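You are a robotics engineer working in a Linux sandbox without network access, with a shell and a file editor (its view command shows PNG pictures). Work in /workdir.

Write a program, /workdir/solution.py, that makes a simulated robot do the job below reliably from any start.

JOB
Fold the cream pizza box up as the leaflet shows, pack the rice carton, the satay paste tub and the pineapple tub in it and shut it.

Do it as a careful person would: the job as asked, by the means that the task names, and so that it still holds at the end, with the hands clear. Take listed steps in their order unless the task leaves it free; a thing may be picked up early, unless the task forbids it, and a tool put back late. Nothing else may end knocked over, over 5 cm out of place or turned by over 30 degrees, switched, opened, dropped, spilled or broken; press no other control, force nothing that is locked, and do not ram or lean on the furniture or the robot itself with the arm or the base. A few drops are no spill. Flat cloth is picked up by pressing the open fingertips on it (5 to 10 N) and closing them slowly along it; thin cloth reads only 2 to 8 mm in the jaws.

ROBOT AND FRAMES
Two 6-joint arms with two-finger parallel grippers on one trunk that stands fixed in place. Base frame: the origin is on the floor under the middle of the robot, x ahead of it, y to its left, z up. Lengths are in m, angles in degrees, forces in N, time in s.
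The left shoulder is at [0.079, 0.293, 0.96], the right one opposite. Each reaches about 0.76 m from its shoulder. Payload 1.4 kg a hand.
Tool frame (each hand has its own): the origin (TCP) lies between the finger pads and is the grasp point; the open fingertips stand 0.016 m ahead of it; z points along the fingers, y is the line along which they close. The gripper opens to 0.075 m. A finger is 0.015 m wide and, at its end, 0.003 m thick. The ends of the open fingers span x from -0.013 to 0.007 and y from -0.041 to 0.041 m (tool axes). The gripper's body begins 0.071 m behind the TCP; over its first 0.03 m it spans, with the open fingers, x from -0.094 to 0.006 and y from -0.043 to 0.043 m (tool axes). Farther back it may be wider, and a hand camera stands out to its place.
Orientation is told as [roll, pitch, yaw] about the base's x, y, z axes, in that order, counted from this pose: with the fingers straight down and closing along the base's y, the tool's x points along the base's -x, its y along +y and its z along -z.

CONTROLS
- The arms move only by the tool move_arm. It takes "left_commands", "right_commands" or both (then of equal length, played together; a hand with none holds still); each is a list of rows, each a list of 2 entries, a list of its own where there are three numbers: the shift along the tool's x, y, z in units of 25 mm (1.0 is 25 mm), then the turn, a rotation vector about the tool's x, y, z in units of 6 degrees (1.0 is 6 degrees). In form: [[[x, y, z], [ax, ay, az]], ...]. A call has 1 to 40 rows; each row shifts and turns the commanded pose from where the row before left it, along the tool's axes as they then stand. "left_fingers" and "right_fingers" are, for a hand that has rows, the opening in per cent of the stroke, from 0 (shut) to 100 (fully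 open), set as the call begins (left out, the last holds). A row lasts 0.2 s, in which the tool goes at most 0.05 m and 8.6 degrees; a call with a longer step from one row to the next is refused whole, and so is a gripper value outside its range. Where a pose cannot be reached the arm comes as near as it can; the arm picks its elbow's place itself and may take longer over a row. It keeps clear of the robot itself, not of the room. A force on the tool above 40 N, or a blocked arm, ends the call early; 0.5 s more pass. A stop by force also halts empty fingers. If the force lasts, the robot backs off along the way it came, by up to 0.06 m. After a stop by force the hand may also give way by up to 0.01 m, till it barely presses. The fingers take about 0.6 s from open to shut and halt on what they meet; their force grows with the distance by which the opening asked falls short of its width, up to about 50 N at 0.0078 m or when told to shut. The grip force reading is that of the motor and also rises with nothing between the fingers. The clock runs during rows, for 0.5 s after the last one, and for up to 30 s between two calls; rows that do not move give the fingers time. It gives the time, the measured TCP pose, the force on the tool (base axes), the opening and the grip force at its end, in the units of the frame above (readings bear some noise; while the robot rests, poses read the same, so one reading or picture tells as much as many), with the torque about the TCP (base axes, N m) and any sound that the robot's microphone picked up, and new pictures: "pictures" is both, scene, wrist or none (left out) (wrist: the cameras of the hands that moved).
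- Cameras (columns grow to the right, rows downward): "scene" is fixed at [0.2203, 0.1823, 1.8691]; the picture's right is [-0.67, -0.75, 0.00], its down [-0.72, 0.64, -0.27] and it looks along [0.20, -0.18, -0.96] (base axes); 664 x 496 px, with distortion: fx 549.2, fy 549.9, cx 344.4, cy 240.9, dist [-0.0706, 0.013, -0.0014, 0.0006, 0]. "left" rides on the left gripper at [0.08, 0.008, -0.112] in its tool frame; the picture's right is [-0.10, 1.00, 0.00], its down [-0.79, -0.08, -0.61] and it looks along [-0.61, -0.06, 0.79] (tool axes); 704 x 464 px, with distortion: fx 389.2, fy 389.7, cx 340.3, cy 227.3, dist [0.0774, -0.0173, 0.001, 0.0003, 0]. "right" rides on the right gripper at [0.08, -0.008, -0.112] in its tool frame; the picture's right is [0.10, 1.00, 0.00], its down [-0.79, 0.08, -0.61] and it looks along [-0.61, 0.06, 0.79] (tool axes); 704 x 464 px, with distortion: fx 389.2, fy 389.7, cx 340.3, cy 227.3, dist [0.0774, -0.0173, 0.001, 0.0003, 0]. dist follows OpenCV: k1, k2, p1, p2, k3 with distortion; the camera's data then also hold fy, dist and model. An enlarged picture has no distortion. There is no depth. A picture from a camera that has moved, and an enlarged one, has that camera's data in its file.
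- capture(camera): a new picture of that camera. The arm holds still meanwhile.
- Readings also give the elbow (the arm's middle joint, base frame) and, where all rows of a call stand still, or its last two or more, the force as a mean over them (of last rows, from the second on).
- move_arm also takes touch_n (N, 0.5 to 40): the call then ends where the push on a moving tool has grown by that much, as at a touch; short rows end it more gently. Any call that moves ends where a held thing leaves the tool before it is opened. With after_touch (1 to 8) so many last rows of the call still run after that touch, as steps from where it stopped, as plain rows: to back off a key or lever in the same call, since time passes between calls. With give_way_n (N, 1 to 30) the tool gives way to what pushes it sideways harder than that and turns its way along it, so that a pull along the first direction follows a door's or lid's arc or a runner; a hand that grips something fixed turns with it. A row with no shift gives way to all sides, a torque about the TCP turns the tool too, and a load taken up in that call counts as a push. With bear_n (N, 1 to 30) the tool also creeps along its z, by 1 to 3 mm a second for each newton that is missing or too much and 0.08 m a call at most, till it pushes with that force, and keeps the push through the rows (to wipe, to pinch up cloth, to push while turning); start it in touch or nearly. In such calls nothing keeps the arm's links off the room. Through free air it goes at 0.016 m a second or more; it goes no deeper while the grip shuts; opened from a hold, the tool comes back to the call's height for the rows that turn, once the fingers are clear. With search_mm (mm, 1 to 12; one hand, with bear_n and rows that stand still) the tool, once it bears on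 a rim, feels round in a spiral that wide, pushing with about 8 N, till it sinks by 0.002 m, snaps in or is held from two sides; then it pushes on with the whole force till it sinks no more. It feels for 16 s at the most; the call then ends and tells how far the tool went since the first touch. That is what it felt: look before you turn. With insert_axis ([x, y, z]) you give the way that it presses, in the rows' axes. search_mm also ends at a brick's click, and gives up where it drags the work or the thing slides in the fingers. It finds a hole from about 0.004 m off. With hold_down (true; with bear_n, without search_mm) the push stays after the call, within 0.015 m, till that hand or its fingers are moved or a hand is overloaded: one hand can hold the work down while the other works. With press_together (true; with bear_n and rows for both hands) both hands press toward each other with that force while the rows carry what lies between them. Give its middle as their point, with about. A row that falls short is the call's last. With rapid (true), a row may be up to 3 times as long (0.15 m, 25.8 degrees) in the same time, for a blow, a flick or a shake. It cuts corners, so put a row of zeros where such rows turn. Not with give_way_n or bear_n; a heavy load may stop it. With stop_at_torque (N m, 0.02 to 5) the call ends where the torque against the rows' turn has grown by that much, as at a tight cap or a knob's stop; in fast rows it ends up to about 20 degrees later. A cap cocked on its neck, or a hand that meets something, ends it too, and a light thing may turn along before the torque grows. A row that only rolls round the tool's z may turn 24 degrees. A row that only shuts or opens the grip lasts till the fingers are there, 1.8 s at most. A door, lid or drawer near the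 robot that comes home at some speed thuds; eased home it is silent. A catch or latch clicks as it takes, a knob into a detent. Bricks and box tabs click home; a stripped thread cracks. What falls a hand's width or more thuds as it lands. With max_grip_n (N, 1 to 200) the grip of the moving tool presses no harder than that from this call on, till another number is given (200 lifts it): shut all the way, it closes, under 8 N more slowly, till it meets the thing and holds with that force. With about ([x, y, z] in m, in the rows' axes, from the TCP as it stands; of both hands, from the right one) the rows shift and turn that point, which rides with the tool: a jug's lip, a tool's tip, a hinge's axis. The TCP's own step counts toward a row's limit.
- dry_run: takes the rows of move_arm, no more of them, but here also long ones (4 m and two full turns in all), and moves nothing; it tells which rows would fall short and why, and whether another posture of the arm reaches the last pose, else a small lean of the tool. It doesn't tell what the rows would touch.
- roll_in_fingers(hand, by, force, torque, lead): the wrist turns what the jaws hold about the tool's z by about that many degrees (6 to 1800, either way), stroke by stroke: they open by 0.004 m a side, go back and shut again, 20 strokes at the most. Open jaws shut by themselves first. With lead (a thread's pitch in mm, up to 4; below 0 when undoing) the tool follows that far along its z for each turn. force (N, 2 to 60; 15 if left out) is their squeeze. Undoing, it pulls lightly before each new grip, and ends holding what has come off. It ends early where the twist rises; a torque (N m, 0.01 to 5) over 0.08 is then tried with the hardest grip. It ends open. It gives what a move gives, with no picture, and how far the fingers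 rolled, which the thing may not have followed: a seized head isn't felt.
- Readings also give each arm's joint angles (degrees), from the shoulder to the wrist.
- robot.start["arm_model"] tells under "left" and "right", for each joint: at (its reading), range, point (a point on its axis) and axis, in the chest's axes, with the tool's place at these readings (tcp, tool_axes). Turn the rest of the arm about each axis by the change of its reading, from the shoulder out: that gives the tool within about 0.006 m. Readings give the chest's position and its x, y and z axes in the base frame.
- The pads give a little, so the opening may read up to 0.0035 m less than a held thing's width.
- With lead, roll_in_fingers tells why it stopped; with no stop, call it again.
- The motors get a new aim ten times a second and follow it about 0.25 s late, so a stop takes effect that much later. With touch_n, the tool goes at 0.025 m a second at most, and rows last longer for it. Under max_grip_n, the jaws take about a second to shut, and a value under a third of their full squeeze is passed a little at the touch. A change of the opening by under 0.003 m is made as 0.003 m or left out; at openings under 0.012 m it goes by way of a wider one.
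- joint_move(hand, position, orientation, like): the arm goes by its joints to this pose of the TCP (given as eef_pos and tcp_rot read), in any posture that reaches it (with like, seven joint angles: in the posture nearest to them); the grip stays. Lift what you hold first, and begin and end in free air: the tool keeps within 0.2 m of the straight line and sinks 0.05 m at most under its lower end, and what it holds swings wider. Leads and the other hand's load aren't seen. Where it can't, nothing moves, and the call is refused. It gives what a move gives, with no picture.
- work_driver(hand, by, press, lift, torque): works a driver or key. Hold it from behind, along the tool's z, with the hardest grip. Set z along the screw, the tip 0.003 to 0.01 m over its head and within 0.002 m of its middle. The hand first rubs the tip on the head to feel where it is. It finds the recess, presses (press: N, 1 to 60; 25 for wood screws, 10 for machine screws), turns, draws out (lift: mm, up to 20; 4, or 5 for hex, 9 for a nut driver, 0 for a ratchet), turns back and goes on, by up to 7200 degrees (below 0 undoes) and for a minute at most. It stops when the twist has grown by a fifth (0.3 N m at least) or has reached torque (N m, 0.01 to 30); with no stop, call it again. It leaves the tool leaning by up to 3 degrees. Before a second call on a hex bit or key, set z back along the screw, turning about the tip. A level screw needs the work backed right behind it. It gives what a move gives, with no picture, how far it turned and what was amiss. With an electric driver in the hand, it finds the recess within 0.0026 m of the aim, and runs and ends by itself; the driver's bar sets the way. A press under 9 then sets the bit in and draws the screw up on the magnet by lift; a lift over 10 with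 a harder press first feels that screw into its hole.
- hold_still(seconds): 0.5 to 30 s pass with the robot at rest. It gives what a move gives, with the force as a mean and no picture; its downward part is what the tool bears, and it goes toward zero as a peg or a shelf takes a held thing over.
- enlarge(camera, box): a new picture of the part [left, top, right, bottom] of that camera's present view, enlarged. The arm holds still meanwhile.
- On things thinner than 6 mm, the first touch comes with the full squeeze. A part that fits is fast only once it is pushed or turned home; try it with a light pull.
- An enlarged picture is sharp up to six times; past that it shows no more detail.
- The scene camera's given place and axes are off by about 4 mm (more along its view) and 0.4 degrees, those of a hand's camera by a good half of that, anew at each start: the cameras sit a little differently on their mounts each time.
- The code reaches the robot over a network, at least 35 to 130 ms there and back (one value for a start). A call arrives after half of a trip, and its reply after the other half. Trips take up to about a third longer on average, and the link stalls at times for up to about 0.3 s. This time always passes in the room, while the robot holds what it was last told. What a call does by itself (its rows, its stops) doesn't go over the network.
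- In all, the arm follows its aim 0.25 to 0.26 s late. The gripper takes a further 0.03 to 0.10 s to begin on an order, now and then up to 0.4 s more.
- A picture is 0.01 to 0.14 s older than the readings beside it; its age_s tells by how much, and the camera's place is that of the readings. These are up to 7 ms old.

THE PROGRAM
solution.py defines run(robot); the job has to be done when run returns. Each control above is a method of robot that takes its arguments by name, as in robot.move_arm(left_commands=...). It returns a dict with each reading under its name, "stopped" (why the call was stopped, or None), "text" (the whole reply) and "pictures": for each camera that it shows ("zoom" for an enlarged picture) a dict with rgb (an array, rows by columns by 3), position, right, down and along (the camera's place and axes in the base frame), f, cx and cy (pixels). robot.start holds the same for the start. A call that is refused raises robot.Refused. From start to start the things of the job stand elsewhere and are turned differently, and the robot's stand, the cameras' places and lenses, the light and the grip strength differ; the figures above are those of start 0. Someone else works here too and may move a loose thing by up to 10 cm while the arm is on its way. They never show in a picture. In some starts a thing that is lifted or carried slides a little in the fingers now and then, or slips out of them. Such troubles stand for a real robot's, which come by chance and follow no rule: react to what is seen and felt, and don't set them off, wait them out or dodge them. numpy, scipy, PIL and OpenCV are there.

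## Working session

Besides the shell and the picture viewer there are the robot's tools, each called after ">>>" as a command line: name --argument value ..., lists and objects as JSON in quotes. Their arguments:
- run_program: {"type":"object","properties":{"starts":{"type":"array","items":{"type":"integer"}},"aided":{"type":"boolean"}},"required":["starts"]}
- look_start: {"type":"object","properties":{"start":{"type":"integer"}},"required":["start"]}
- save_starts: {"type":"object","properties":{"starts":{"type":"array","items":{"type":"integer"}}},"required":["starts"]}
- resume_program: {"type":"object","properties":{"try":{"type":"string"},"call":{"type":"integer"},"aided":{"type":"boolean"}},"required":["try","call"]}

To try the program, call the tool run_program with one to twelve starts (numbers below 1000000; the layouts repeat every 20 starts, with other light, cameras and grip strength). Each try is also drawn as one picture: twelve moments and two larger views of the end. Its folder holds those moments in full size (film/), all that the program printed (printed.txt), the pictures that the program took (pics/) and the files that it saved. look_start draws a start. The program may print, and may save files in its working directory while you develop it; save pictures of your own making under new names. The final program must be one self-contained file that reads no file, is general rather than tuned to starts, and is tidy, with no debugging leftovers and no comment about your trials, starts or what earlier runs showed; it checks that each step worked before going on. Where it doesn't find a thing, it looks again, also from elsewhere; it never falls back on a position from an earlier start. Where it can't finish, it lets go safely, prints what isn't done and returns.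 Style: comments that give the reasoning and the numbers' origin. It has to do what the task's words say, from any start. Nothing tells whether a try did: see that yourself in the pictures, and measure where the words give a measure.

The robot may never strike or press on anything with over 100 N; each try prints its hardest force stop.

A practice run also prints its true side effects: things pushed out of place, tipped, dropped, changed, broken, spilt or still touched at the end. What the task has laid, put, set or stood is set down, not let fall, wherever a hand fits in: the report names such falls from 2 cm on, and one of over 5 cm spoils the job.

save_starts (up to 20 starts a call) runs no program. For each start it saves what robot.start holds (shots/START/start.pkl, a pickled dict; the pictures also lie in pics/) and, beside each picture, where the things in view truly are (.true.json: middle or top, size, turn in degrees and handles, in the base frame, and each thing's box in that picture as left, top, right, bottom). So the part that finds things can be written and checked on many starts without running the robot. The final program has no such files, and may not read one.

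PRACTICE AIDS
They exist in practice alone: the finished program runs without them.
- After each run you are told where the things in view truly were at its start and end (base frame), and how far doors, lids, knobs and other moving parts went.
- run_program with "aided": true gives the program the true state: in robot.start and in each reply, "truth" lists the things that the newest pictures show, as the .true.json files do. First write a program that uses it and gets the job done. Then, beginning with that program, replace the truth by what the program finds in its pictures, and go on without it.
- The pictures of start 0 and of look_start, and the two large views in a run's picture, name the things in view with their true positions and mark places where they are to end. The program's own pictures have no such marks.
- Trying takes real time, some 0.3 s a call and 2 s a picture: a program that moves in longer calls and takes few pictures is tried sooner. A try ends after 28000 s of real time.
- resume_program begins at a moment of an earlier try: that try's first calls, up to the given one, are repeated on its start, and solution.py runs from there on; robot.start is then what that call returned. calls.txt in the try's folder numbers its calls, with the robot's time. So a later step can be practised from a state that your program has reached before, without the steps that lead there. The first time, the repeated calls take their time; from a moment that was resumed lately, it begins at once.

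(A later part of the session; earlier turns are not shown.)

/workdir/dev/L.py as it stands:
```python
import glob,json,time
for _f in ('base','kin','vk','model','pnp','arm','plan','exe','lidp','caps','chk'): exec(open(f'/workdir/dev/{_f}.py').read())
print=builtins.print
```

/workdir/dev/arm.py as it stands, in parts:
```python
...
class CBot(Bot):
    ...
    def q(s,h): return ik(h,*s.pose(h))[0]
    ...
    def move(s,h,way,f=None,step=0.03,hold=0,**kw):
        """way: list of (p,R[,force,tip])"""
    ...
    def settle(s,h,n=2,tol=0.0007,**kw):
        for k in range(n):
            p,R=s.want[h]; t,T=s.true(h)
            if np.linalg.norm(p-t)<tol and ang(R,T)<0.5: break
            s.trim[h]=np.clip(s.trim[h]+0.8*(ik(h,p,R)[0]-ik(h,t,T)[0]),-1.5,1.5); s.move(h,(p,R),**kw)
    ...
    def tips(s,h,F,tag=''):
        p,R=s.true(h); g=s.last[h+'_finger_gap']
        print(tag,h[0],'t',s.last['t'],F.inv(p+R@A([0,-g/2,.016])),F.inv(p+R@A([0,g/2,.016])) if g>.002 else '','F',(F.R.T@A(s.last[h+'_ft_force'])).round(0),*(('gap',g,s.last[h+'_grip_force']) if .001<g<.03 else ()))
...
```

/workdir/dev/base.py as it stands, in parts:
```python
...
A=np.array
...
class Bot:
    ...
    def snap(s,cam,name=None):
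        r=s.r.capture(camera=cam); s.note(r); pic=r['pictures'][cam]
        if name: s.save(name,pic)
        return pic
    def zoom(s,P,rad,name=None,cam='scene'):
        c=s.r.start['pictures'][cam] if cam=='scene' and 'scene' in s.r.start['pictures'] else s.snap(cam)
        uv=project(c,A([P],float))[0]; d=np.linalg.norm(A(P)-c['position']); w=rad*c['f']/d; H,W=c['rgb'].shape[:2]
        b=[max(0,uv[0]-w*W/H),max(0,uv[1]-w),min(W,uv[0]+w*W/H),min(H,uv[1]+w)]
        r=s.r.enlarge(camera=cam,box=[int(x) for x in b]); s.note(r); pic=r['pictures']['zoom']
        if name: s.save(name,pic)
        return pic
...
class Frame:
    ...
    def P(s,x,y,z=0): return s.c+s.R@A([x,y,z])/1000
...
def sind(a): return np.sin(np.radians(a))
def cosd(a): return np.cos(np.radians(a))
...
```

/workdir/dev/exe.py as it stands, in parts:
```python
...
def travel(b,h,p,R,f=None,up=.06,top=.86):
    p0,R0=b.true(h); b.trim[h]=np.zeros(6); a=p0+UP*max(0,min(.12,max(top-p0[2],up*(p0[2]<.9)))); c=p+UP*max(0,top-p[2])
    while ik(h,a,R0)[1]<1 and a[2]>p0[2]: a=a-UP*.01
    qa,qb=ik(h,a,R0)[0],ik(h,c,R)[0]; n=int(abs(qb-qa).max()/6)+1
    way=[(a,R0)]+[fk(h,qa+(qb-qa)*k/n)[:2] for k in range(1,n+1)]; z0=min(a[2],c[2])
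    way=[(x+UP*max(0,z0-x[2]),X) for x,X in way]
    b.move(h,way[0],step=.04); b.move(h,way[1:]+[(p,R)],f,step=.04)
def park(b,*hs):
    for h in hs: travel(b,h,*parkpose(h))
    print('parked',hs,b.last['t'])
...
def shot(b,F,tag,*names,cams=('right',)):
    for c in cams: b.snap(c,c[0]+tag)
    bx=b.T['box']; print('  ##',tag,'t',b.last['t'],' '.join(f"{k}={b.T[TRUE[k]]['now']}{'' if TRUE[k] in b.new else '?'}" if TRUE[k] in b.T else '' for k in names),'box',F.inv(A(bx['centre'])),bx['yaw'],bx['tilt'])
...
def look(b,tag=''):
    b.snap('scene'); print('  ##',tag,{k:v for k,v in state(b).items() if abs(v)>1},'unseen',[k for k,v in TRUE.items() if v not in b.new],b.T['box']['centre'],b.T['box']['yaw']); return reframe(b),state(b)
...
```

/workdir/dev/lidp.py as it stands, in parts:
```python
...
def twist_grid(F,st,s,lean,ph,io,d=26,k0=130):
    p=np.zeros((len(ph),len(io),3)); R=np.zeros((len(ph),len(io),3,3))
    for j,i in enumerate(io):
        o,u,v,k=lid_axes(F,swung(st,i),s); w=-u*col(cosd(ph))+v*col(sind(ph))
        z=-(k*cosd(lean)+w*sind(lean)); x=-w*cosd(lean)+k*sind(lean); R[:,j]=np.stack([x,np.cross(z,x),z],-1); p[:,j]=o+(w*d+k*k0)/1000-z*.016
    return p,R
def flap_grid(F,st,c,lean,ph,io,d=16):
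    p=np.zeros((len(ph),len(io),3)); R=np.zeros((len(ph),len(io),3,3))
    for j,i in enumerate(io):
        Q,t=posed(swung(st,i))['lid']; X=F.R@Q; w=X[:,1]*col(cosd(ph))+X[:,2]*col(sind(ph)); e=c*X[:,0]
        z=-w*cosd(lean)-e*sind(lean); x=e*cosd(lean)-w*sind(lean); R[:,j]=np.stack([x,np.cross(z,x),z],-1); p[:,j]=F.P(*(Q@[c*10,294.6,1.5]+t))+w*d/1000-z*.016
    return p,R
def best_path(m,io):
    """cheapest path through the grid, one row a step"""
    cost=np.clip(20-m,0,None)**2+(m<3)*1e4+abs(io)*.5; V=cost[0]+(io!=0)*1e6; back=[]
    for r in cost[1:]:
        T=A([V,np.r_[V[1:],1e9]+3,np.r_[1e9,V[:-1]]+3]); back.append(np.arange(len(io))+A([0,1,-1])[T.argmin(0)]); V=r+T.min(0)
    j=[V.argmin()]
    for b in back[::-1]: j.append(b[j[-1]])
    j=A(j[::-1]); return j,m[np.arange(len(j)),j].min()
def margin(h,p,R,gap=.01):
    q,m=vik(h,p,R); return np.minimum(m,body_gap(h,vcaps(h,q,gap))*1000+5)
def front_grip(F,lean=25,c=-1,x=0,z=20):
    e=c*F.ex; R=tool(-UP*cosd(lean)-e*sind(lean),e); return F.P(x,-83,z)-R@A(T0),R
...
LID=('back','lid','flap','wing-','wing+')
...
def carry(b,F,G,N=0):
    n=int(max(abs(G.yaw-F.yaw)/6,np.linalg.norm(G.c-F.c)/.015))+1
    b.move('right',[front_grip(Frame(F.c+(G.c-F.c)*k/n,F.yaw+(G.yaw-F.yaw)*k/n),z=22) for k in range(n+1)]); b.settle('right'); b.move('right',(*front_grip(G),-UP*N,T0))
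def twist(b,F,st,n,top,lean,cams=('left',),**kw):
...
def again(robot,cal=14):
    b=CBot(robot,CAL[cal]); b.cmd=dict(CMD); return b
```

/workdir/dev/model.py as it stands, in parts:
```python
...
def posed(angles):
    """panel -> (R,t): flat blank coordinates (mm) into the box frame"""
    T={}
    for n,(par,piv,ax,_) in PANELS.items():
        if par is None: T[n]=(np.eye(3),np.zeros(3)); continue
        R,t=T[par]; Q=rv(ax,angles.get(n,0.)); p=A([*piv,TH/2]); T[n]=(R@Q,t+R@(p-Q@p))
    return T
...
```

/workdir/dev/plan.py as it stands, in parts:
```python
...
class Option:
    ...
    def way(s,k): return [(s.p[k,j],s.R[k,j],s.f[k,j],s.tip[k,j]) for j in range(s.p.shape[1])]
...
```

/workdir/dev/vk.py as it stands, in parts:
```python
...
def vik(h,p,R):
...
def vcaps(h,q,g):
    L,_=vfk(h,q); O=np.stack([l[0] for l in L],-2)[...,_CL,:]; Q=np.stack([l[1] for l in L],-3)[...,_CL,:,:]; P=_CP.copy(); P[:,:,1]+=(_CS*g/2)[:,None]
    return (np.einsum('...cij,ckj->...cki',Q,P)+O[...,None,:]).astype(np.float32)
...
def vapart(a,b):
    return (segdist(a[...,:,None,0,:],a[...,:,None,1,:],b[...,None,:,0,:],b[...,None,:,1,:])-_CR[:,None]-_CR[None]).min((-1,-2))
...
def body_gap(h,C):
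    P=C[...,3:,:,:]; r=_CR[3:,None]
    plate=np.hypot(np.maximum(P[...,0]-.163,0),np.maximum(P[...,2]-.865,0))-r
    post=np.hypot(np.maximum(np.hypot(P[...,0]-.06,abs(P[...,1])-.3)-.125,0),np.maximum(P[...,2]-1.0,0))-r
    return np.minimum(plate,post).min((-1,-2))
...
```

View /workdir/v/leaf.png

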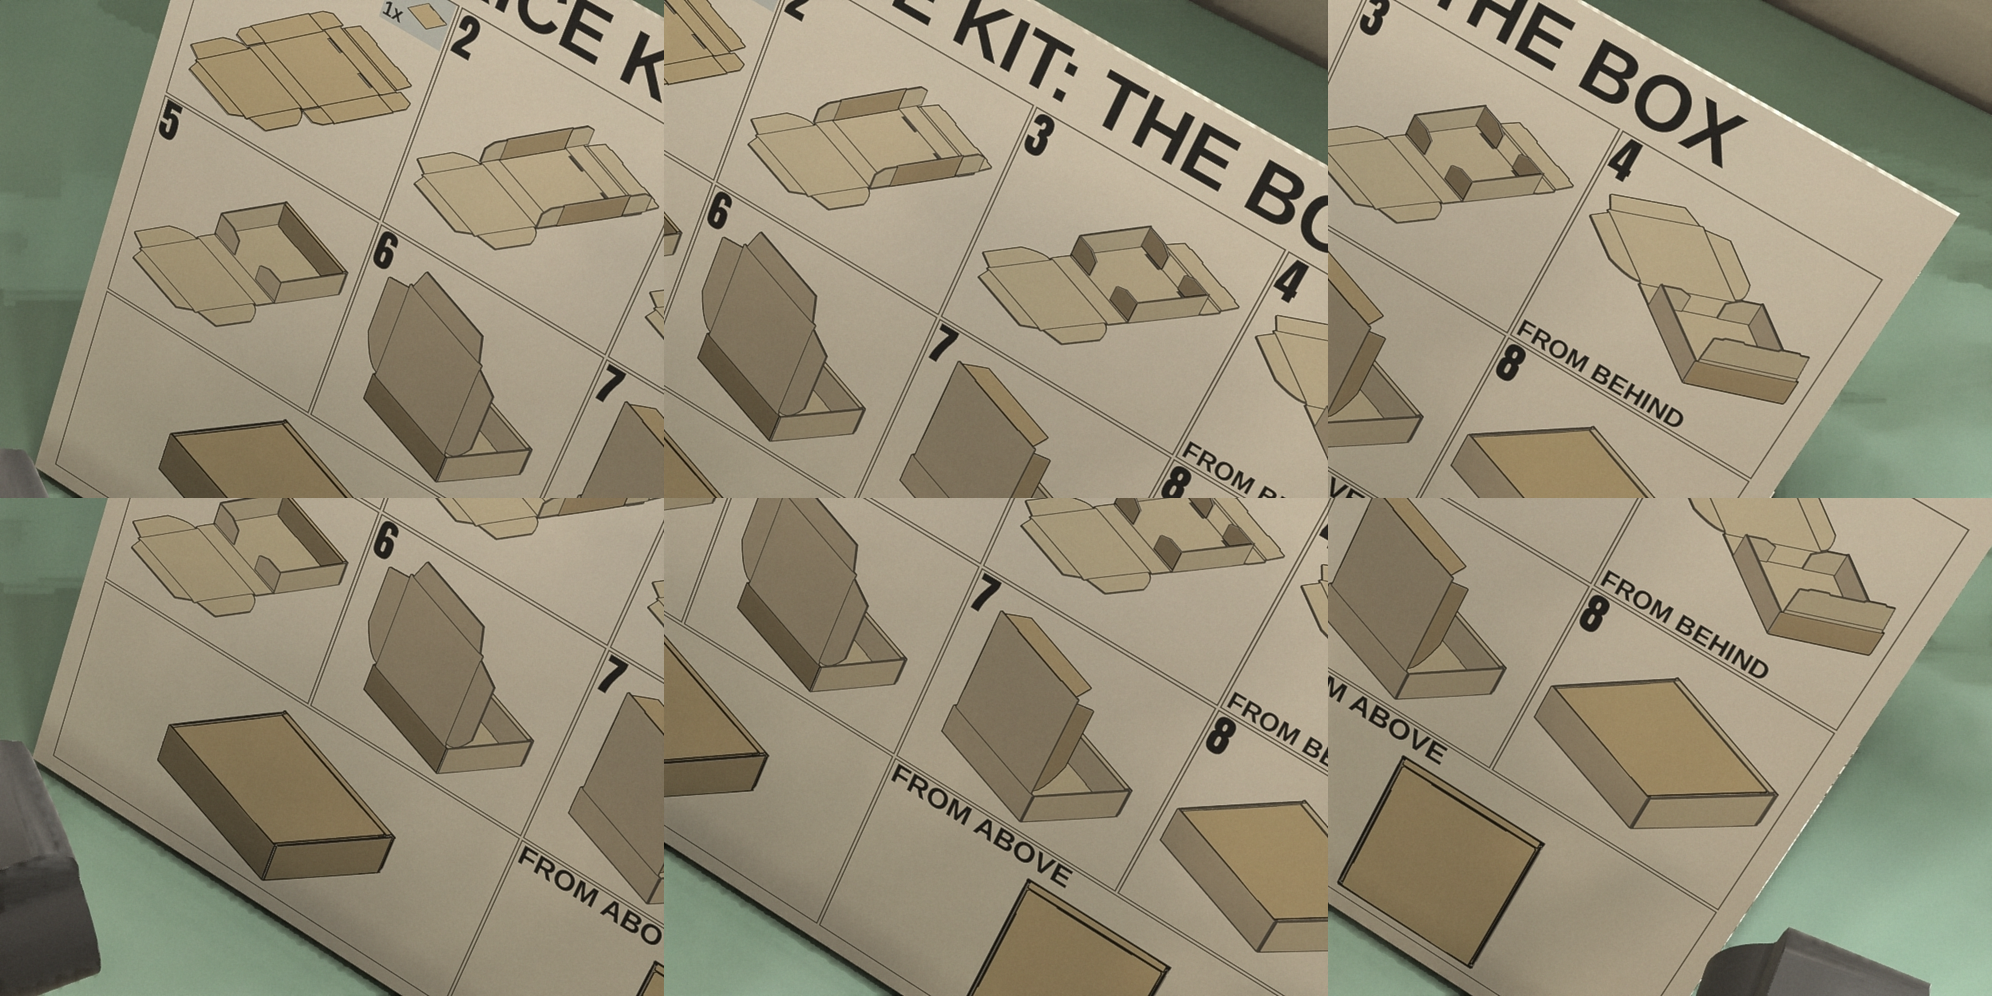

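View /workdir/runs/052_start14/zturn.png

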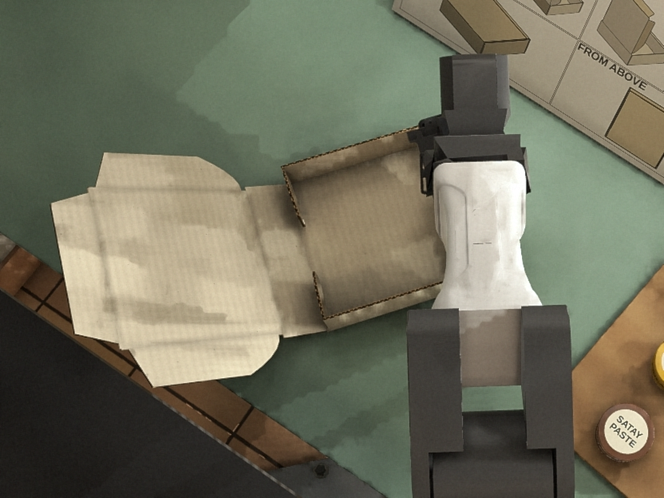

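```bash
cd /workdir; cat >> dev/lidp.py <<'EOF'
def panel_grip(F,st,n,spot,toward,cam,tilt=0):
    """hand pose with the tips at spot (flat mm) of panel n; the fingers point along the flat direction toward (deg), the camera to side cam"""
    Q,t=posed(st)[n]; X=F.R@Q; z=X@A([cosd(toward),sind(toward),0]); x=cam*np.cross(X[:,2],z); R=np.stack([x,np.cross(z,x),z],1)
    return F.P(*(Q@[*spot,1.5]+t))-z*.016,R
EOF
cat > /tmp/a.py <<'EOF'
exec(open('/workdir/dev/L.py').read())
exec(open('/workdir/dev/vk.py').read()); exec(open('/workdir/dev/plan.py').read())
for c,yaw in (((.385,.032),-3),((.42,.06),25),((.42,.06),50),((.42,.12),50),((.42,.12),20)):
  F=Frame(c,yaw); pr,Rr=front_grip(F); cr=vcaps('right',vik('right',pr,Rr)[0],.009); print(c,yaw,'right m',vik('right',pr,Rr)[1].round())
  for cam in (-1,1):
    for lean in (-30,-15,0,15,30):
        o=[]
        for bk,ld in ((30,11),(45,15),(78,28),(50,55),(28,78)):
            p,R=panel_grip(F,{'back':bk,'lid':ld},'lid',(0,278),-90+lean,cam); q,m=vik('left',p,R); C=vcaps('left',q,.003)
            o.append((int(min(m,body_gap('left',C)*1000+5)),int(vapart(C,cr)*1000)))
        if min(x[0] for x in o)>0: print('  ',cam,lean,o)
EOF
python3 /tmp/a.py
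```

```text
(0.385, 0.032) -3 right m 63.0
   -1 15 [(37, 252), (44, 195), (15, 10), (21, 19), (24, 17)]
   -1 30 [(35, 251), (46, 194), (35, 14), (40, 25), (44, 20)]
(0.42, 0.06) 25 right m 45.0
(0.42, 0.06) 50 right m 31.0
(0.42, 0.12) 50 right m 16.0
(0.42, 0.12) 20 right m 32.0
   -1 15 [(17, 263), (21, 219), (13, 21), (19, 36), (22, 36)]
```

```bash
cd /workdir; cat > /tmp/a.py <<'EOF'
exec(open('/workdir/dev/L.py').read())
exec(open('/workdir/dev/vk.py').read()); exec(open('/workdir/dev/plan.py').read())
st={'back':40,'lid':36}
ph=np.linspace(0,168,15); io=np.arange(-36,25,6)
for n in ('wing+','wing-'):
  print(n)
  for c in ((.385,.03),(.385,.12),(.385,.22),(.44,.03),(.44,.12),(.44,.22),(.34,.12),(.5,.12)):
    o=[]
    for yaw in range(-30,91,10):
        F=Frame(c,yaw); p,R=twist_grid(F,st,1 if n[-1]=='+' else -1,30,ph,io,d=29,k0=133); j,m=best_path(margin('left',p,R),io)
        pr,Rr=front_grip(F); qr,mr=vik('right',pr,Rr); i=np.arange(len(j)); d=vapart(vcaps('left',vik('left',p[i,j],R[i,j])[0],.003),vcaps('right',qr,.009)).min()
        o.append(f'{yaw}:{m:.0f}/{mr:.0f}/{d*1000:.0f}' if m>0 else '.')
    print('  ',c,' '.join(o))
print('flap')
ph=np.linspace(0,130,12)
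for cam,lean in ((-1,0),(-1,20),(1,0),(1,20)):
  for c in ((.385,.03),(.385,.12),(.385,.22),(.44,.12)):
    o=[]
    for yaw in range(-30,91,10):
        F=Frame(c,yaw); p,R=flap_grid(F,st,cam,lean,ph,io); j,m=best_path(margin('left',p,R),io)
        pr,Rr=front_grip(F); qr,mr=vik('right',pr,Rr); i=np.arange(len(j)); d=vapart(vcaps('left',vik('left',p[i,j],R[i,j])[0],.003),vcaps('right',qr,.009)).min()
        o.append(f'{yaw}:{m:.0f}/{mr:.0f}/{d*1000:.0f}' if m>0 else '.')
    print('  ',cam,lean,c,' '.join(o))
EOF
python3 /tmp/a.py
```

```text
wing+
   (0.385, 0.03) . . . . . . . 40:11/55/20 50:20/49/23 60:19/42/28 70:19/35/43 80:18/27/34 90:2/20/29
   (0.385, 0.12) . . . . . . . 40:3/33/36 50:12/27/19 60:19/20/6 70:18/13/12 80:17/6/15 90:2/-1/30
   (0.385, 0.22) . . . . . . . . 50:0/-2/45 60:8/-8/32 70:15/-15/18 80:18/-22/2 90:10/-29/-3
   (0.44, 0.03) . . . . . . . 40:2/37/23 50:16/30/21 60:19/23/26 70:20/16/41 80:18/9/50 90:17/1/32
   (0.44, 0.12) . . . . . . . . 50:6/10/21 60:17/3/6 70:19/-4/6 80:20/-11/15 90:19/-18/14
   (0.44, 0.22) . . . . . . . . . 60:4/-23/49 70:14/-30/27 80:19/-37/4 90:19/-44/-15
   (0.34, 0.12) . . . . . . . 40:8/45/32 50:14/40/16 60:19/33/7 70:13/26/20 80:2/19/16 .
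   (0.5, 0.12) . . . . . . . . . 60:11/-16/17 70:19/-23/14 80:19/-31/3 90:19/-38/-4
wing-
   (0.385, 0.03) . . . . 10:2/65/9 20:19/66/25 30:19/61/22 40:20/55/36 50:19/49/25 60:9/42/3 . . .
   (0.385, 0.12) . . . . . . . 40:10/33/12 50:18/27/1 60:18/20/-4 70:13/13/-14 80:5/6/-25 .
   (0.385, 0.22) . . . . . . . . . 60:2/-8/7 70:18/-15/-9 80:17/-22/-8 90:10/-29/-18
   (0.44, 0.03) . . . . . 20:18/48/17 30:19/43/36 40:20/37/33 50:19/30/18 60:15/23/13 70:1/16/-3 . .
   (0.44, 0.12) . . . . . . 30:13/22/14 40:20/16/16 50:19/10/12 60:19/3/17 70:16/-4/3 80:5/-11/-11 .
   (0.44, 0.22) . . . . . . . . 50:7/-17/-7 60:18/-23/3 70:19/-30/-13 80:19/-37/-18 90:11/-44/-48
   (0.34, 0.12) . . . . . . . 40:2/45/14 50:18/40/5 60:17/33/-4 70:11/26/-22 80:3/19/-33 .
   (0.5, 0.12) . . . . . . 30:10/3/12 40:19/-3/16 50:18/-9/8 60:19/-16/2 70:19/-23/0 80:5/-31/-51 .
flap
   -1 0 (0.385, 0.03) . . . . . . . . . . . . .
   -1 0 (0.385, 0.12) . -20:0/40/15 -10:7/43/28 . . . . . . . . . .
   -1 0 (0.385, 0.22) . . -10:2/9/-7 0:8/11/24 10:6/12/37 . . . . . . . .
   -1 0 (0.44, 0.12) . . . . . . . . . . . . .
   -1 20 (0.385, 0.03) -30:18/41/-11 -20:10/55/5 -10:8/63/-14 . . . . . . . . . .
   -1 20 (0.385, 0.12) -30:21/33/-15 -20:20/40/-9 -10:11/43/5 0:8/44/-4 10:6/44/-8 . . . . . . . .
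   -1 20 (0.385, 0.22) -30:11/1/-20 -20:12/6/-14 -10:17/9/-6 0:16/11/-2 10:8/12/19 20:5/10/-23 . . . . . . .
   -1 20 (0.44, 0.12) -30:12/24/-14 -20:18/28/-28 -10:13/30/-5 0:7/30/13 10:5/29/-3 . . . . . . . .
   1 0 (0.385, 0.03) . . . . . . . . . . . . .
   1 0 (0.385, 0.12) . . . . . . . . . . . . .
   1 0 (0.385, 0.22) . . . . . . . . . . . . .
   1 0 (0.44, 0.12) . . . . . . . . . . . . .
   1 20 (0.385, 0.03) . . . . . . . . . . . . .
   1 20 (0.385, 0.12) . . . . . . . . . . . . .
   1 20 (0.385, 0.22) . . . . . . . . . . . . .
   1 20 (0.44, 0.12) . . . . . . . . . . . . .
```

```bash
cd /workdir; cat > /tmp/a.py <<'EOF'
exec(open('/workdir/dev/L.py').read())
exec(open('/workdir/dev/vk.py').read()); exec(open('/workdir/dev/plan.py').read())
ph=np.linspace(0,168,15); io=np.arange(-24,49,6)
for st in ({'back':30,'lid':11},{'back':38,'lid':14},{'back':40,'lid':24}):
 print(st)
 for c in ((.35,.03),(.35,.12),(.35,.22),(.40,.03),(.40,.12),(.40,.22),(.46,.03),(.46,.12),(.46,.2)):
    o=[]
    for yaw in range(-30,101,10):
        F=Frame(c,yaw); ms=[]
        for s in (1,-1):
            p,R=twist_grid(F,st,s,30,ph,io,d=29,k0=133); j,m=best_path(margin('left',p,R),io); ms.append(m)
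        o.append(f'{yaw}:{ms[0]:.0f}/{ms[1]:.0f}' if max(ms)>4 else '.')
    print('  ',c,' '.join(o))
EOF
python3 /tmp/a.py
```

```text
{'back': 30, 'lid': 11}
   (0.35, 0.03) . . . . . . 30:14/-28 40:14/-7 . . . . . .
   (0.35, 0.12) . . . . . . . 40:9/-28 50:9/-7 . . . . .
   (0.35, 0.22) . . . . . . . . . . . . . .
   (0.4, 0.03) . . . . . . 30:9/-28 40:23/-7 . . . . . .
   (0.4, 0.12) . . . . . . . 40:7/-28 50:20/-7 . . . . .
   (0.4, 0.22) . . . . . . . . . 60:11/-25 . . . .
   (0.46, 0.03) . . . . . . . 40:21/-7 50:18/1 60:8/2 . . . .
   (0.46, 0.12) . . . . . . . . 50:19/-12 60:19/-7 . . . .
   (0.46, 0.2) . . . . . . . . . 60:17/-21 70:14/-7 . 90:-8/4 100:-28/4
{'back': 38, 'lid': 14}
   (0.35, 0.03) . . . . . . 30:14/-11 40:21/-7 . . . . . .
   (0.35, 0.12) . . . . . . . 40:11/-26 50:13/-7 . . . . .
   (0.35, 0.22) . . . . . . . . 50:4/-28 60:12/-16 . . . .
   (0.4, 0.03) . . . . . . 30:8/-23 40:21/-4 50:18/3 . . . . .
   (0.4, 0.12) . . . . . . . 40:8/-28 50:18/-7 . . . . .
   (0.4, 0.22) . . . . . . . . . 60:13/-19 70:9/-7 . 90:-7/6 100:-28/6
   (0.46, 0.03) . . . . . . . 40:18/3 50:26/3 60:34/3 70:27/-3 . . .
   (0.46, 0.12) . . . . . . . . 50:17/-5 60:27/3 70:12/4 80:-4/14 . .
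   (0.46, 0.2) . . . . . . . . . 60:16/-7 70:20/-7 80:-1/14 90:-7/18 100:-28/5
{'back': 40, 'lid': 24}
   (0.35, 0.03) . . . . . . 30:11/8 40:18/23 50:21/19 60:23/16 . . . .
   (0.35, 0.12) . . . . . . . 40:10/-4 50:18/6 60:20/19 70:2/15 80:-23/7 . .
   (0.35, 0.22) . . . . . . . . 50:5/-25 60:12/-0 70:17/3 80:3/16 90:-5/11 100:-25/4
   (0.4, 0.03) . . . . . . 30:4/19 40:18/21 50:17/19 60:21/20 70:21/-23 . . .
   (0.4, 0.12) . . . . . . . 40:6/-7 50:16/20 60:19/21 70:23/19 80:2/10 . .
   (0.4, 0.22) . . . . . . . . . 60:11/2 70:19/17 80:20/19 90:2/14 100:-25/5
   (0.46, 0.03) . . . . . . 30:-14/21 40:10/19 50:19/19 60:19/21 70:19/12 80:21/-7 90:5/-25 .
   (0.46, 0.12) . . . . . . . . 50:12/21 60:21/20 70:20/18 80:21/14 90:11/-1 .
   (0.46, 0.2) . . . . . . . . . 60:12/22 70:20/22 80:21/18 90:22/15 .
```

```bash
cd /workdir; cat >> dev/lidp.py <<'EOF'
def between(keys,step=8):
    out=[keys[0]]
    for a,c in zip(keys,keys[1:]):
        n=int(max(abs(c[k]-a[k]) for k in a)/step)+1; out+=[{k:a[k]+(c[k]-a[k])*i/n for k in a} for i in range(1,n+1)]
    return out
def S(*a): return dict(zip(('back','lid','flap'),a))
def pick_flap_grip(F,sts,other):
    best=None
    for cam in (-1,1):
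        for lean in (-40,-25,-12,0,12,25,40):
            for x in (-30,0,30):
                w=[panel_grip(F,s,'flap',(x,307),-90+lean,cam) for s in sts]; p,R=A([a for a,_ in w]),A([a for _,a in w]); q,m=vik('left',p,R); C=vcaps('left',q,.003)
                m=min(m.min(),body_gap('left',C).min()*1000+5); d=vapart(C,other).min()*1000; sc=min(m,20)+min(d,30)*.5-abs(lean)*.1-abs(x)*.02
                if best is None or sc>best[0]: best=sc,w,(cam,lean,x,round(m),round(d))
    print('flap grip',best[2]); return best[1]
def drive_flap(b,F,keys,nback,tag):
    h='left'; sts=between(keys); way=pick_flap_grip(F,sts,vcaps('right',b.q('right'),.009)); p,R=way[0]; z=R[:,2]
    travel(b,h,p-z*.06,R,45,top=p[2]+.06); b.move(h,(p-z*.03,R)); b.settle(h); b.move(h,(p,R),step=.01); b.settle(h,1); shot(b,F,f'{tag}0',*LID,cams=(h,)); b.move(h,(p,R),0,hold=4,max_grip_n=200); b.tips(h,F)
    for i in range(1,len(way),3):
        b.move(h,way[i:i+3],step=.012); b.settle(h,1,tol=.003); b.tips(h,F,str({k:round(v) for k,v in sts[min(i+2,len(sts)-1)].items()})); shot(b,F,f'{tag}{i}',*LID,cams=('scene',))
    p,R=way[-1]; b.move(h,(p,R),35,hold=2); b.move(h,(p-R[:,2]*.06,R),step=.015); shot(b,F,f'{tag}rel',*LID,cams=(h,))
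EOF
cat > /tmp/a.py <<'EOF'
exec(open('/workdir/dev/L.py').read())
exec(open('/workdir/dev/vk.py').read()); exec(open('/workdir/dev/plan.py').read())
for c,yaw in (((.385,.032),-3),((.385,.12),0),((.385,.22),0),((.44,.2),0),((.35,.22),0),((.4,.12),20),((.4,.12),40)):
    F=Frame(c,yaw); o=vcaps('right',vik('right',*front_grip(F))[0],.009); print(c,yaw)
    pick_flap_grip(F,between([S(30,11,1),S(80,20,-15),S(25,75,-15),S(38,34,0)]),o)
    pick_flap_grip(F,between([S(38,34,0),S(15,12,50),S(8,8,132),S(25,22,70)]),o)
EOF
python3 /tmp/a.py
```

```text
(0.385, 0.032) -3
flap grip (-1, 12, 0, 22, 59)
flap grip (-1, 12, 0, 30, 66)
(0.385, 0.12) 0
flap grip (-1, 25, 0, 34, 55)
flap grip (-1, 12, 0, 28, 69)
(0.385, 0.22) 0
flap grip (-1, 40, 0, 29, 48)
flap grip (-1, 12, 0, 20, 62)
(0.44, 0.2) 0
flap grip (-1, 40, 0, 29, 54)
flap grip (-1, 12, -30, 21, 78)
(0.35, 0.22) 0
flap grip (-1, 40, 30, 24, 39)
flap grip (-1, 12, 0, 21, 58)
(0.4, 0.12) 20
flap grip (-1, 12, 30, 24, 73)
flap grip (-1, 0, 0, 19, 88)
(0.4, 0.12) 40
flap grip (-1, -25, 30, -4, 96)
flap grip (-1, -25, 30, 0, 158)
```

```bash
cd /workdir; dev/at 052 677.9; cat > dev/e28.py <<'EOF'
def both(b,tag=''):
    b.snap('right'); return look(b,tag)
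def run(robot):
    b=again(robot); F,st=both(b)
    drive_flap(b,F,[S(30,11,1),S(82,20,-15),S(25,75,-15),S(38,34,0)],0,'shape'); park(b,'left'); F,st=both(b); b.zoom(F.P(0,60,0),.25,'zup')
    carry(b,F,Frame((.40,.04),50)); F,st=both(b)
    twist(b,F,st,'wing+',168,30,d=29,k0=133); park(b,'left'); F,st=both(b)
    twist(b,F,st,'wing-',168,30,d=29,k0=133); park(b,'left'); F,st=both(b); b.zoom(F.P(0,60,0),.25,'zwings')
    carry(b,F,Frame((.385,.05),0)); F,st=both(b)
    drive_flap(b,F,[S(st['back'],st['lid'],st['flap']),S(15,12,50),S(8,8,132),S(25,22,70)],0,'flap'); park(b,'left'); F,st=both(b); b.zoom(F.P(0,60,0),.25,'zend')
EOF
dev/mk e28
```

```text
052_start14 677.9 513 677.9 s move_arm
```

>>> resume_program --try "052_start14" --call 513 --aided true

```text
start 14: the program ran to its end; ended at 845 s after 161 calls; force stops 0; side effects: kit box front is still touched; kit box inner is still touched; picture: runs/054_start14/film.png
truly, at the start (base frame, m): cream pizza box middle [0.385, 0.036, 0.742], turned -4.0 degrees; rice carton middle [0.541, -0.269, 0.764], turned -99.0 degrees; cream pizza box inside top [0.385, 0.038, 0.743], turned -4.0 degrees; satay paste tub middle [0.37, -0.243, 0.765], turned -99.0 degrees; pineapple tub middle [0.454, -0.256, 0.765], turned -99.0 degrees; cream pizza box left side middle [0.281, 0.043, 0.742], turned to -0.0 degrees (shut 90.0, open 0.0); cream pizza box left back ear middle [0.288, 0.151, 0.742], turned to -0.0 degrees (shut 90.0, open 0.0); rice kit board middle [0.454, -0.256, 0.744], turned -99.0 degrees; cream pizza box back wall middle [0.392, 0.145, 0.742], turned to -0.0 degrees (shut 90.0, open 0.0); cream pizza box inner wall middle [0.374, -0.124, 0.742], turned to 0.0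 degrees (shut 90.0, open 0.0); cream pizza box wall top middle [0.376, -0.099, 0.742], turned to 0.0 degrees (shut 90.0, open 0.0); cream pizza box left front ear middle [0.274, -0.069, 0.742], turned to -0.0 degrees (shut 90.0, open 0.0); cream pizza box front wall middle [0.377, -0.073, 0.742], turned to -0.0 degrees (shut 90.0, open 0.0); cream pizza box right side middle [0.489, 0.029, 0.742], turned to -0.0 degrees (shut 90.0, open 0.0); cream pizza box left lid wing middle [0.305, 0.258, 0.741], turned to 0.0 degrees (shut 90.0, open 0.0); cream pizza box right back ear middle [0.496, 0.137, 0.742], turned to -0.0 degrees (shut 90.0, open 0.0)
truly, at the end (base frame, m): cream pizza box middle [0.384, 0.051, 0.746], turned 1.0 degrees; rice carton middle [0.541, -0.269, 0.764], turned -99.0 degrees; cream pizza box inside top [0.384, 0.053, 0.748], turned 1.0 degrees; satay paste tub middle [0.37, -0.243, 0.765], turned -99.0 degrees; pineapple tub middle [0.454, -0.256, 0.765], turned -99.0 degrees; cream pizza box inner wall middle [0.386, -0.029, 0.769], turned to 91.0 degrees (shut 90.0, open 0.0); cream pizza box front wall middle [0.386, -0.036, 0.769], turned to 89.5 degrees (shut 90.0, open 0.0); cream pizza box wall top middle [0.387, -0.033, 0.791], turned to 89.6 degrees (shut 90.0, open 0.0); cream pizza box left front ear middle [0.333, -0.033, 0.772], turned to 89.6 degrees (shut 90.0, open 0.0); cream pizza box left side middle [0.304, 0.05, 0.774], turned to 89.9 degrees (shut 90.0, open 0.0); cream pizza box right side middle [0.467, 0.052, 0.764], turned to 89.1 degrees (shut 90.0, open 0.0); cream pizza box left back ear middle [0.329, 0.133, 0.772], turned to 91.6 degrees (shut 90.0, open 0.0); cream pizza box right back ear middle [0.441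, 0.134, 0.766], turned to 92.6 degrees (shut 90.0, open 0.0); cream pizza box back wall middle [0.383, 0.16, 0.752], turned to 12.6 degrees (shut 90.0, open 0.0); cream pizza box lid flap middle [0.389, 0.298, 0.881], turned to 68.0 degrees (shut 90.0, open 0.0); rice kit board middle [0.454, -0.256, 0.744], turned -99.0 degrees
truly, parts that move: cream pizza box left side turns from 90 (shut) to 0 (open) degrees: -0 at the start, -0 to 90 on the way, 89.9 at the end; cream pizza box left back ear turns from 90 (shut) to 0 (open) degrees: -0 at the start, -0 to 91.8 on the way, 91.6 at the end; cream pizza box back wall turns from 90 (shut) to 0 (open) degrees: -0 at the start, -0 to 35.9 on the way, 12.6 at the end; cream pizza box inner wall turns from 90 (shut) to 0 (open) degrees: 0 at the start, 0 to 91 on the way, 91 at the end; cream pizza box wall top turns from 90 (shut) to 0 (open) degrees: 0 at the start, 0 to 90 on the way, 89.6 at the end; cream pizza box left front ear turns from 90 (shut) to 0 (open) degrees: -0 at the start, -0 to 90 on the way, 89.6 at the end; cream pizza box front wall turns from 90 (shut) to 0 (open) degrees: -0 at the start, -0 to 90.5 on the way, 89.5 at the end; cream pizza box right side turns from 90 (shut) to 0 (open) degrees: -0 at the start, -0 to 89.2 on the way, 89.1 at the end
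```

```bash
cd /workdir; dev/lg 054 | cut -c1-260 | sed "s/'front.*'inner': [0-9.]*,//" | grep -v '^      M' | head -150
```

```text
  ##  { 'back': 30.5, 'flap': 1.4, 'side-': 90.0, 'side+': 89.2, 'fear-': 89.6, 'bear-': 91.7, 'bear+': 92.7} unseen ['lid', 'fear+', 'wing-', 'wing+'] [0.385
flap grip (-1, 12, 0, 21, 52)
  ## shape0 t 687.7 back=30.5? lid=11.4 flap=1.4 wing-=0.9 wing+=0.9 box [0. 0. 1.] -3.0 0
 l t 689.9 [ -0.8 256.  138.8] [ -0.8 257.4 137.3] F [-0.  0.  0.] gap 0.0021 53.7
{'back': 52, 'lid': 15, 'flap': -6} l t 693.2 [  0.4 182.1 197. ] [  0.4 183.9 196. ] F [-2. -1. -2.] gap 0.0021 53.7
  ## shape1 t 693.2 back=30.5? lid=16.6 flap=-5.8 wing-=0.9 wing+=0.9 box [0. 0. 2.] -3.0 0
{'back': 75, 'lid': 19, 'flap': -13} l t 696.6 [ -1.   93.7 219.9] [ -1.   95.8 219.6] F [1. 1. 0.] gap 0.0021 54.1
  ## shape4 t 696.6 back=30.5? lid=18.2 flap=-10.9 wing-=0.9 wing+=0.9 box [-0.1  1.   2. ] -3.0 1
{'back': 68, 'lid': 34, 'flap': -15} l t 699.3 [ -0.5  70.7 217.1] [ -0.5  72.8 217. ] F [ 1. -0.  3.] gap 0.0021 54.2
  ## shape7 t 699.3 back=30.5? lid=22.5 flap=-13.2 wing-=0.9 wing+=0.9 box [-0.1  1.   1. ] -3.0 0
{'back': 46, 'lid': 54, 'flap': -15} l t 701.5 [ -0.5  85.  214.3] [ -0.5  87.1 214.1] F [2. 1. 6.] gap 0.0021 53.7
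  ## shape10 t 701.5 back=30.5? lid=31.8 flap=-12.9 wing-=0.9 wing+=0.9 box [-1.1  0.9  1. ] -3.0 0
{'back': 25, 'lid': 75, 'flap': -15} l t 703.7 [  0.4  99.2 195.9] [  0.4 101.3 195.7] F [ 1. -1.  4.] gap 0.0021 54.1
  ## shape13 t 703.7 back=30.5? lid=69.4 flap=-14.8 wing-=0.9 wing+=0.9 box [-0.1  1.   1. ] -3.0 0
{'back': 32, 'lid': 54, 'flap': -8} l t 706.5 [  1.6 138.  198. ] [  1.6 140.  197.6] F [2. 1. 3.] gap 0.0021 54.3
  ## shape16 t 706.5 back=30.5? lid=56.3 flap=-8.3 wing-=0.9 wing+=0.9 box [0.9 1.1 1. ] -3.0 0
{'back': 38, 'lid': 34, 'flap': 0} l t 709.4 [  1.5 174.4 194.3] [  1.5 176.4 193.7] F [ 1. -1. -1.] gap 0.0021 53.9
  ## shape19 t 709.4 back=30.5? lid=39.7 flap=-2.5 wing-=0.9 wing+=0.9 box [0.9 2.  1. ] -3.0 0
  ## shaperel t 712.4 back=30.5? lid=31.8 flap=-2.0 wing-=0.9 wing+=0.9? box [0.9 2.  1. ] -3.0 0
parked ('left',) 715.4
  ##  { 'back': 35.9, 'lid': 31.8, 'flap': -2.0, 'side-': 90.0, 'side+': 89.2, 'fear-': 89.6, 'fear+': 89.6, 'bear-': 91.7, 'bear+': 92.7} unseen ['lid', 'fla
  ##  { 'back': 35.8, 'lid': 31.8, 'flap': -2.0, 'side-': 90.0, 'side+': 89.2, 'fear-': 89.6, 'fear+': 89.6, 'bear-': 91.7, 'bear+': 92.7} unseen ['lid', 'fla
twist wing+ margin 20 [ 0  0  0 -6 -6 -6 -6 -6 -6 -6 -6 -6 -6  0  0  0  0  0  0  0  0  0]
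  ## wing+0 t 728.5 back=35.8? lid=31.6 flap=-2.0 wing-=0.9? wing+=0.8 box [0. 0. 4.] 50.0 1
 l t 730.4 [105.7 172.4 150.5]  F [-0.  1.  0.] gap 0.002 53.7
25 l t 732.3 [103.8 175.5 147. ]  F [ 3. -2. -0.] gap 0.002 54.2
  ## wing+1 t 732.3 back=35.8? lid=31.3 flap=-2.0 wing-=0.9? wing+=22.3 box [ 0.6 -0.8  3. ] 50.0 1
49 l t 734.3 [ 95.7 168.5 149.7]  F [ 2. -2.  1.] gap 0.002 53.2
  ## wing+4 t 734.3 back=35.8? lid=33.8 flap=-2.0 wing-=0.9? wing+=46.2 box [ 0.6 -0.8  3. ] 50.0 1
73 l t 736.3 [ 85. 163. 153.]  F [ 1. -1.  1.] gap 0.002 53.9
  ## wing+7 t 736.3 back=35.8? lid=33.2 flap=-2.0 wing-=0.9? wing+=70.7 box [ 0.6 -0.8  3. ] 50.0 1
96 l t 738.3 [ 73.2 162.5 153.3]  F [ 1. -0.  0.] gap 0.002 54.3
  ## wing+10 t 738.3 back=35.8? lid=33.0 flap=-2.0 wing-=0.9? wing+=94.7 box [ 0.6 -0.8  3. ] 50.0 1
120 l t 740.3 [ 62.3 149.9 157.6]  F [ 0. -1.  0.] gap 0.002 53.9
  ## wing+13 t 740.3 back=35.8? lid=35.5 flap=-2.0 wing-=0.9? wing+=118.8 box [ 0.6 -0.8  3. ] 50.0 1
144 l t 742.3 [ 53.8 157.5 154.8]  F [ 0. -0.  1.] gap 0.002 54.0
  ## wing+16 t 742.3 back=35.8? lid=35.7 flap=-2.0 wing-=0.9 wing+=142.7 box [ 0.6 -0.8  3. ] 50.0 1
168 l t 744.3 [ 50.2 170.6 149.7] [ 50.8 168.8 150.5] F [ 1. -2.  0.] gap 0.0021 54.1
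  ## wing+19 t 744.3 back=35.8? lid=35.8 flap=-19.6 wing-=0.9 wing+=162.1 box [ 1.4 -0.1  4. ] 49.0 1
  ## wing+rel t 751.7 back=35.8? lid=30.8 flap=-6.4 wing-=0.9? wing+=86.7 box [ 1.4 -0.1  4. ] 50.0 1
parked ('left',) 757.6
  ##  { 'back': 28.5, 'lid': 30.8, 'flap': -6.4, 'side-': 89.9, 'side+': 89.2, 'fear-': 89.6, 'fear+': 89.6, 'bear-': 91.6, 'bear+': 92.7, 'wing+': 86.7} unse
twist wing- margin 12 [0 0 0 0 0 0 0 0 0 0 0 0 0 0 0 0 0 0 0 0 0 0]
   >> left hand out of reach, approached as far as the arm can: row 38 (row 38: the arm would meet the robot's body; short by 0.009 m and 3.0 degrees)
  ## wing-0 t 771.5 back=28.5? lid=30.8 flap=-6.4 wing-=0.8 wing+=86.7? box [0. 0. 4.] 50.0 1
 l t 773.5 [-95.4 193.8 142.9]  F [ 0. -1.  0.] gap 0.002 54.6
25 l t 775.4 [-93.1 185.5 148.4]  F [-2.  2. -0.] gap 0.002 54.8
  ## wing-1 t 775.4 back=28.5? lid=30.5 flap=-6.4 wing-=23.8 wing+=86.7? box [-0.1 -1.4  3. ] 50.0 1
49 l t 777.4 [-87.1 180.4 150.1]  F [-1.  2.  0.] gap 0.002 54.2
  ## wing-4 t 777.4 back=28.5? lid=33.3 flap=-6.4 wing-=48.5 wing+=86.7? box [-0.1 -1.4  3. ] 50.0 1
73 l t 779.3 [-79.8 177.6 151.7]  F [-2. -0. -0.] gap 0.002 53.8
  ## wing-7 t 779.3 back=28.5? lid=32.9 flap=-6.4 wing-=73.0 wing+=86.7? box [-0.1 -1.4  3. ] 49.0 1
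96 l t 781.3 [-70.8 176.8 152.4]  F [-2.  0.  0.] gap 0.002 53.7
  ## wing-10 t 781.3 back=28.5? lid=31.7 flap=-6.4 wing-=97.9 wing+=86.7 box [ 1.3 -1.5  3. ] 49.0 1
120 l t 783.3 [-61.4 179.6 150.5]  F [-1.  1. -0.] gap 0.002 53.9
  ## wing-13 t 783.3 back=28.5? lid=31.2 flap=-6.4 wing-=122.4 wing+=86.7 box [ 2.7 -1.7  3. ] 49.0 1
144 l t 785.3 [-54.  185.4 147.4]  F [-1. -1.  0.] gap 0.002 53.9
  ## wing-16 t 785.3 back=28.5? lid=30.9 flap=-6.4 wing-=146.7 wing+=86.7 box [ 4.1 -1.8  4. ] 48.0 1
168 l t 787.3 [-55.8 196.8 144.7] [-55.2 198.5 143.5] F [-2. -1.  1.] gap 0.0022 54.1
  ## wing-19 t 787.3 back=28.5? lid=33.8 flap=-12.0 wing-=157.5 wing+=86.7 box [ 2.1 -0.9  7. ] 52.0 4
  ## wing-rel t 794.8 back=28.5? lid=30.8 flap=-6.6 wing-=86.9 wing+=86.7? box [ 4.9 -1.1  6. ] 51.0 2
parked ('left',) 799.2
  ##  { 'back': 27.4, 'lid': 30.8, 'flap': -6.6, 'side-': 89.9, 'side+': 89.1, 'fear-': 89.6, 'fear+': 89.6, 'bear-': 91.6, 'bear+': 92.6, 'wing-': 86.9, 'win
  ##  { 'back': 27.5, 'lid': 30.8, 'flap': -6.6, 'side-': 89.9, 'side+': 89.1, 'fear-': 89.6, 'fear+': 89.6, 'bear-': 91.6, 'bear+': 92.6, 'wing-': 86.9, 'win
flap grip (-1, 12, 0, 30, 71)
  ## flap0 t 814.6 back=27.5? lid=30.6 flap=-6.5 wing-=86.9 wing+=86.7 box [0. 0. 6.] 0.0 3
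 l t 816.6 [ -1.9 231.2 171.9] [ -2.  232.9 170.6] F [-1. -0.  0.] gap 0.0021 54.1
{'back': 23, 'lid': 24, 'flap': 15} l t 818.7 [ -2.7 253.3 150.3] [ -2.8 255.1 149.2] F [2. 1. 1.] gap 0.0021 53.9
  ## flap1 t 818.7 back=27.5? lid=26.2 flap=13.7 wing-=86.9 wing+=86.7 box [0. 0. 6.] 0.0 3
{'back': 18, 'lid': 17, 'flap': 36} l t 820.9 [ -4.7 272.3 123.1] [ -4.8 274.3 122.3] F [0. 0. 1.] gap 0.0021 53.6
  ## flap4 t 820.9 back=27.5? lid=23.0 flap=32.9 wing-=86.9 wing+=86.7 box [0. 0. 6.] 0.0 3
{'back': 14, 'lid': 12, 'flap': 57} l t 823.1 [ -5.6 283.3  97.7] [ -5.7 285.4  97.5] F [ 1. -0.  1.] gap 0.0021 54.0
  ## flap7 t 823.1 back=27.5? lid=22.1 flap=54.8 wing-=86.9 wing+=86.7 box [0. 0. 6.] 0.0 3
{'back': 12, 'lid': 11, 'flap': 80} l t 825.3 [ -5.2 282.5  85.6] [ -5.3 284.7  86. ] F [-2.  0.  1.] gap 0.0022 54.5
  ## flap10 t 825.3 back=27.5? lid=22.1 flap=78.0 wing-=86.9 wing+=86.7 box [0. 1. 6.] -1.0 4
{'back': 11, 'lid': 9, 'flap': 102} l t 827.6 [ -8.2 281.3  73. ] [ -8.2 283.2  74.2] F [-2. -1.  0.] gap 0.0022 54.0
  ## flap13 t 827.6 back=27.5? lid=18.6 flap=101.4 wing-=86.9 wing+=86.7 box [0. 0. 7.] 0.0 4
{'back': 9, 'lid': 8, 'flap': 125} l t 829.8 [-10.7 280.8  61.9] [-10.6 282.2  63.6] F [-3. -1. -0.] gap 0.0022 53.9
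  ## flap16 t 829.8 back=27.5? lid=16.4 flap=124.6 wing-=86.9 wing+=86.7 box [0. 2. 7.] 0.0 4
{'back': 12, 'lid': 12, 'flap': 116} l t 832.4 [ -8.3 276.9  83. ] [ -8.2 278.3  84.7] F [-0. -2.  0.] gap 0.0022 53.9
  ## flap19 t 832.4 back=27.5? lid=19.4 flap=118.1 wing-=86.9 wing+=86.7 box [1. 4. 8.] 0.0 3
{'back': 19, 'lid': 17, 'flap': 93} l t 835.2 [ -8.  263.9 119.3] [ -8.  265.5 120.7] F [ 0. -0.  0.] gap 0.0021 53.8
  ## flap22 t 835.2 back=27.5? lid=24.2 flap=95.5 wing-=86.9 wing+=86.7 box [1. 4. 9.] 1.0 3
{'back': 25, 'lid': 22, 'flap': 70} l t 838.1 [ -6.6 245.1 151.7] [ -6.6 247.  152.7] F [ 0. -0.  0.] gap 0.0021 54.4
  ## flap25 t 838.1 back=27.5? lid=28.5 flap=72.7 wing-=86.9 wing+=86.7 box [1. 4. 9.] 1.0 3
  ## flaprel t 841.1 back=27.5? lid=28.5 flap=68.0 wing-=86.9 wing+=86.7 box [-2.  1.  7.] 1.0 3
parked ('left',) 844.8
  ##  { 'back': 12.6, 'lid': 28.5, 'flap': 68.0, 'side-': 89.9, 'side+': 89.1, 'fear-': 89.6, 'fear+': 89.6, 'bear-': 91.6, 'bear+': 92.6, 'wing-': 86.9, 'win
```

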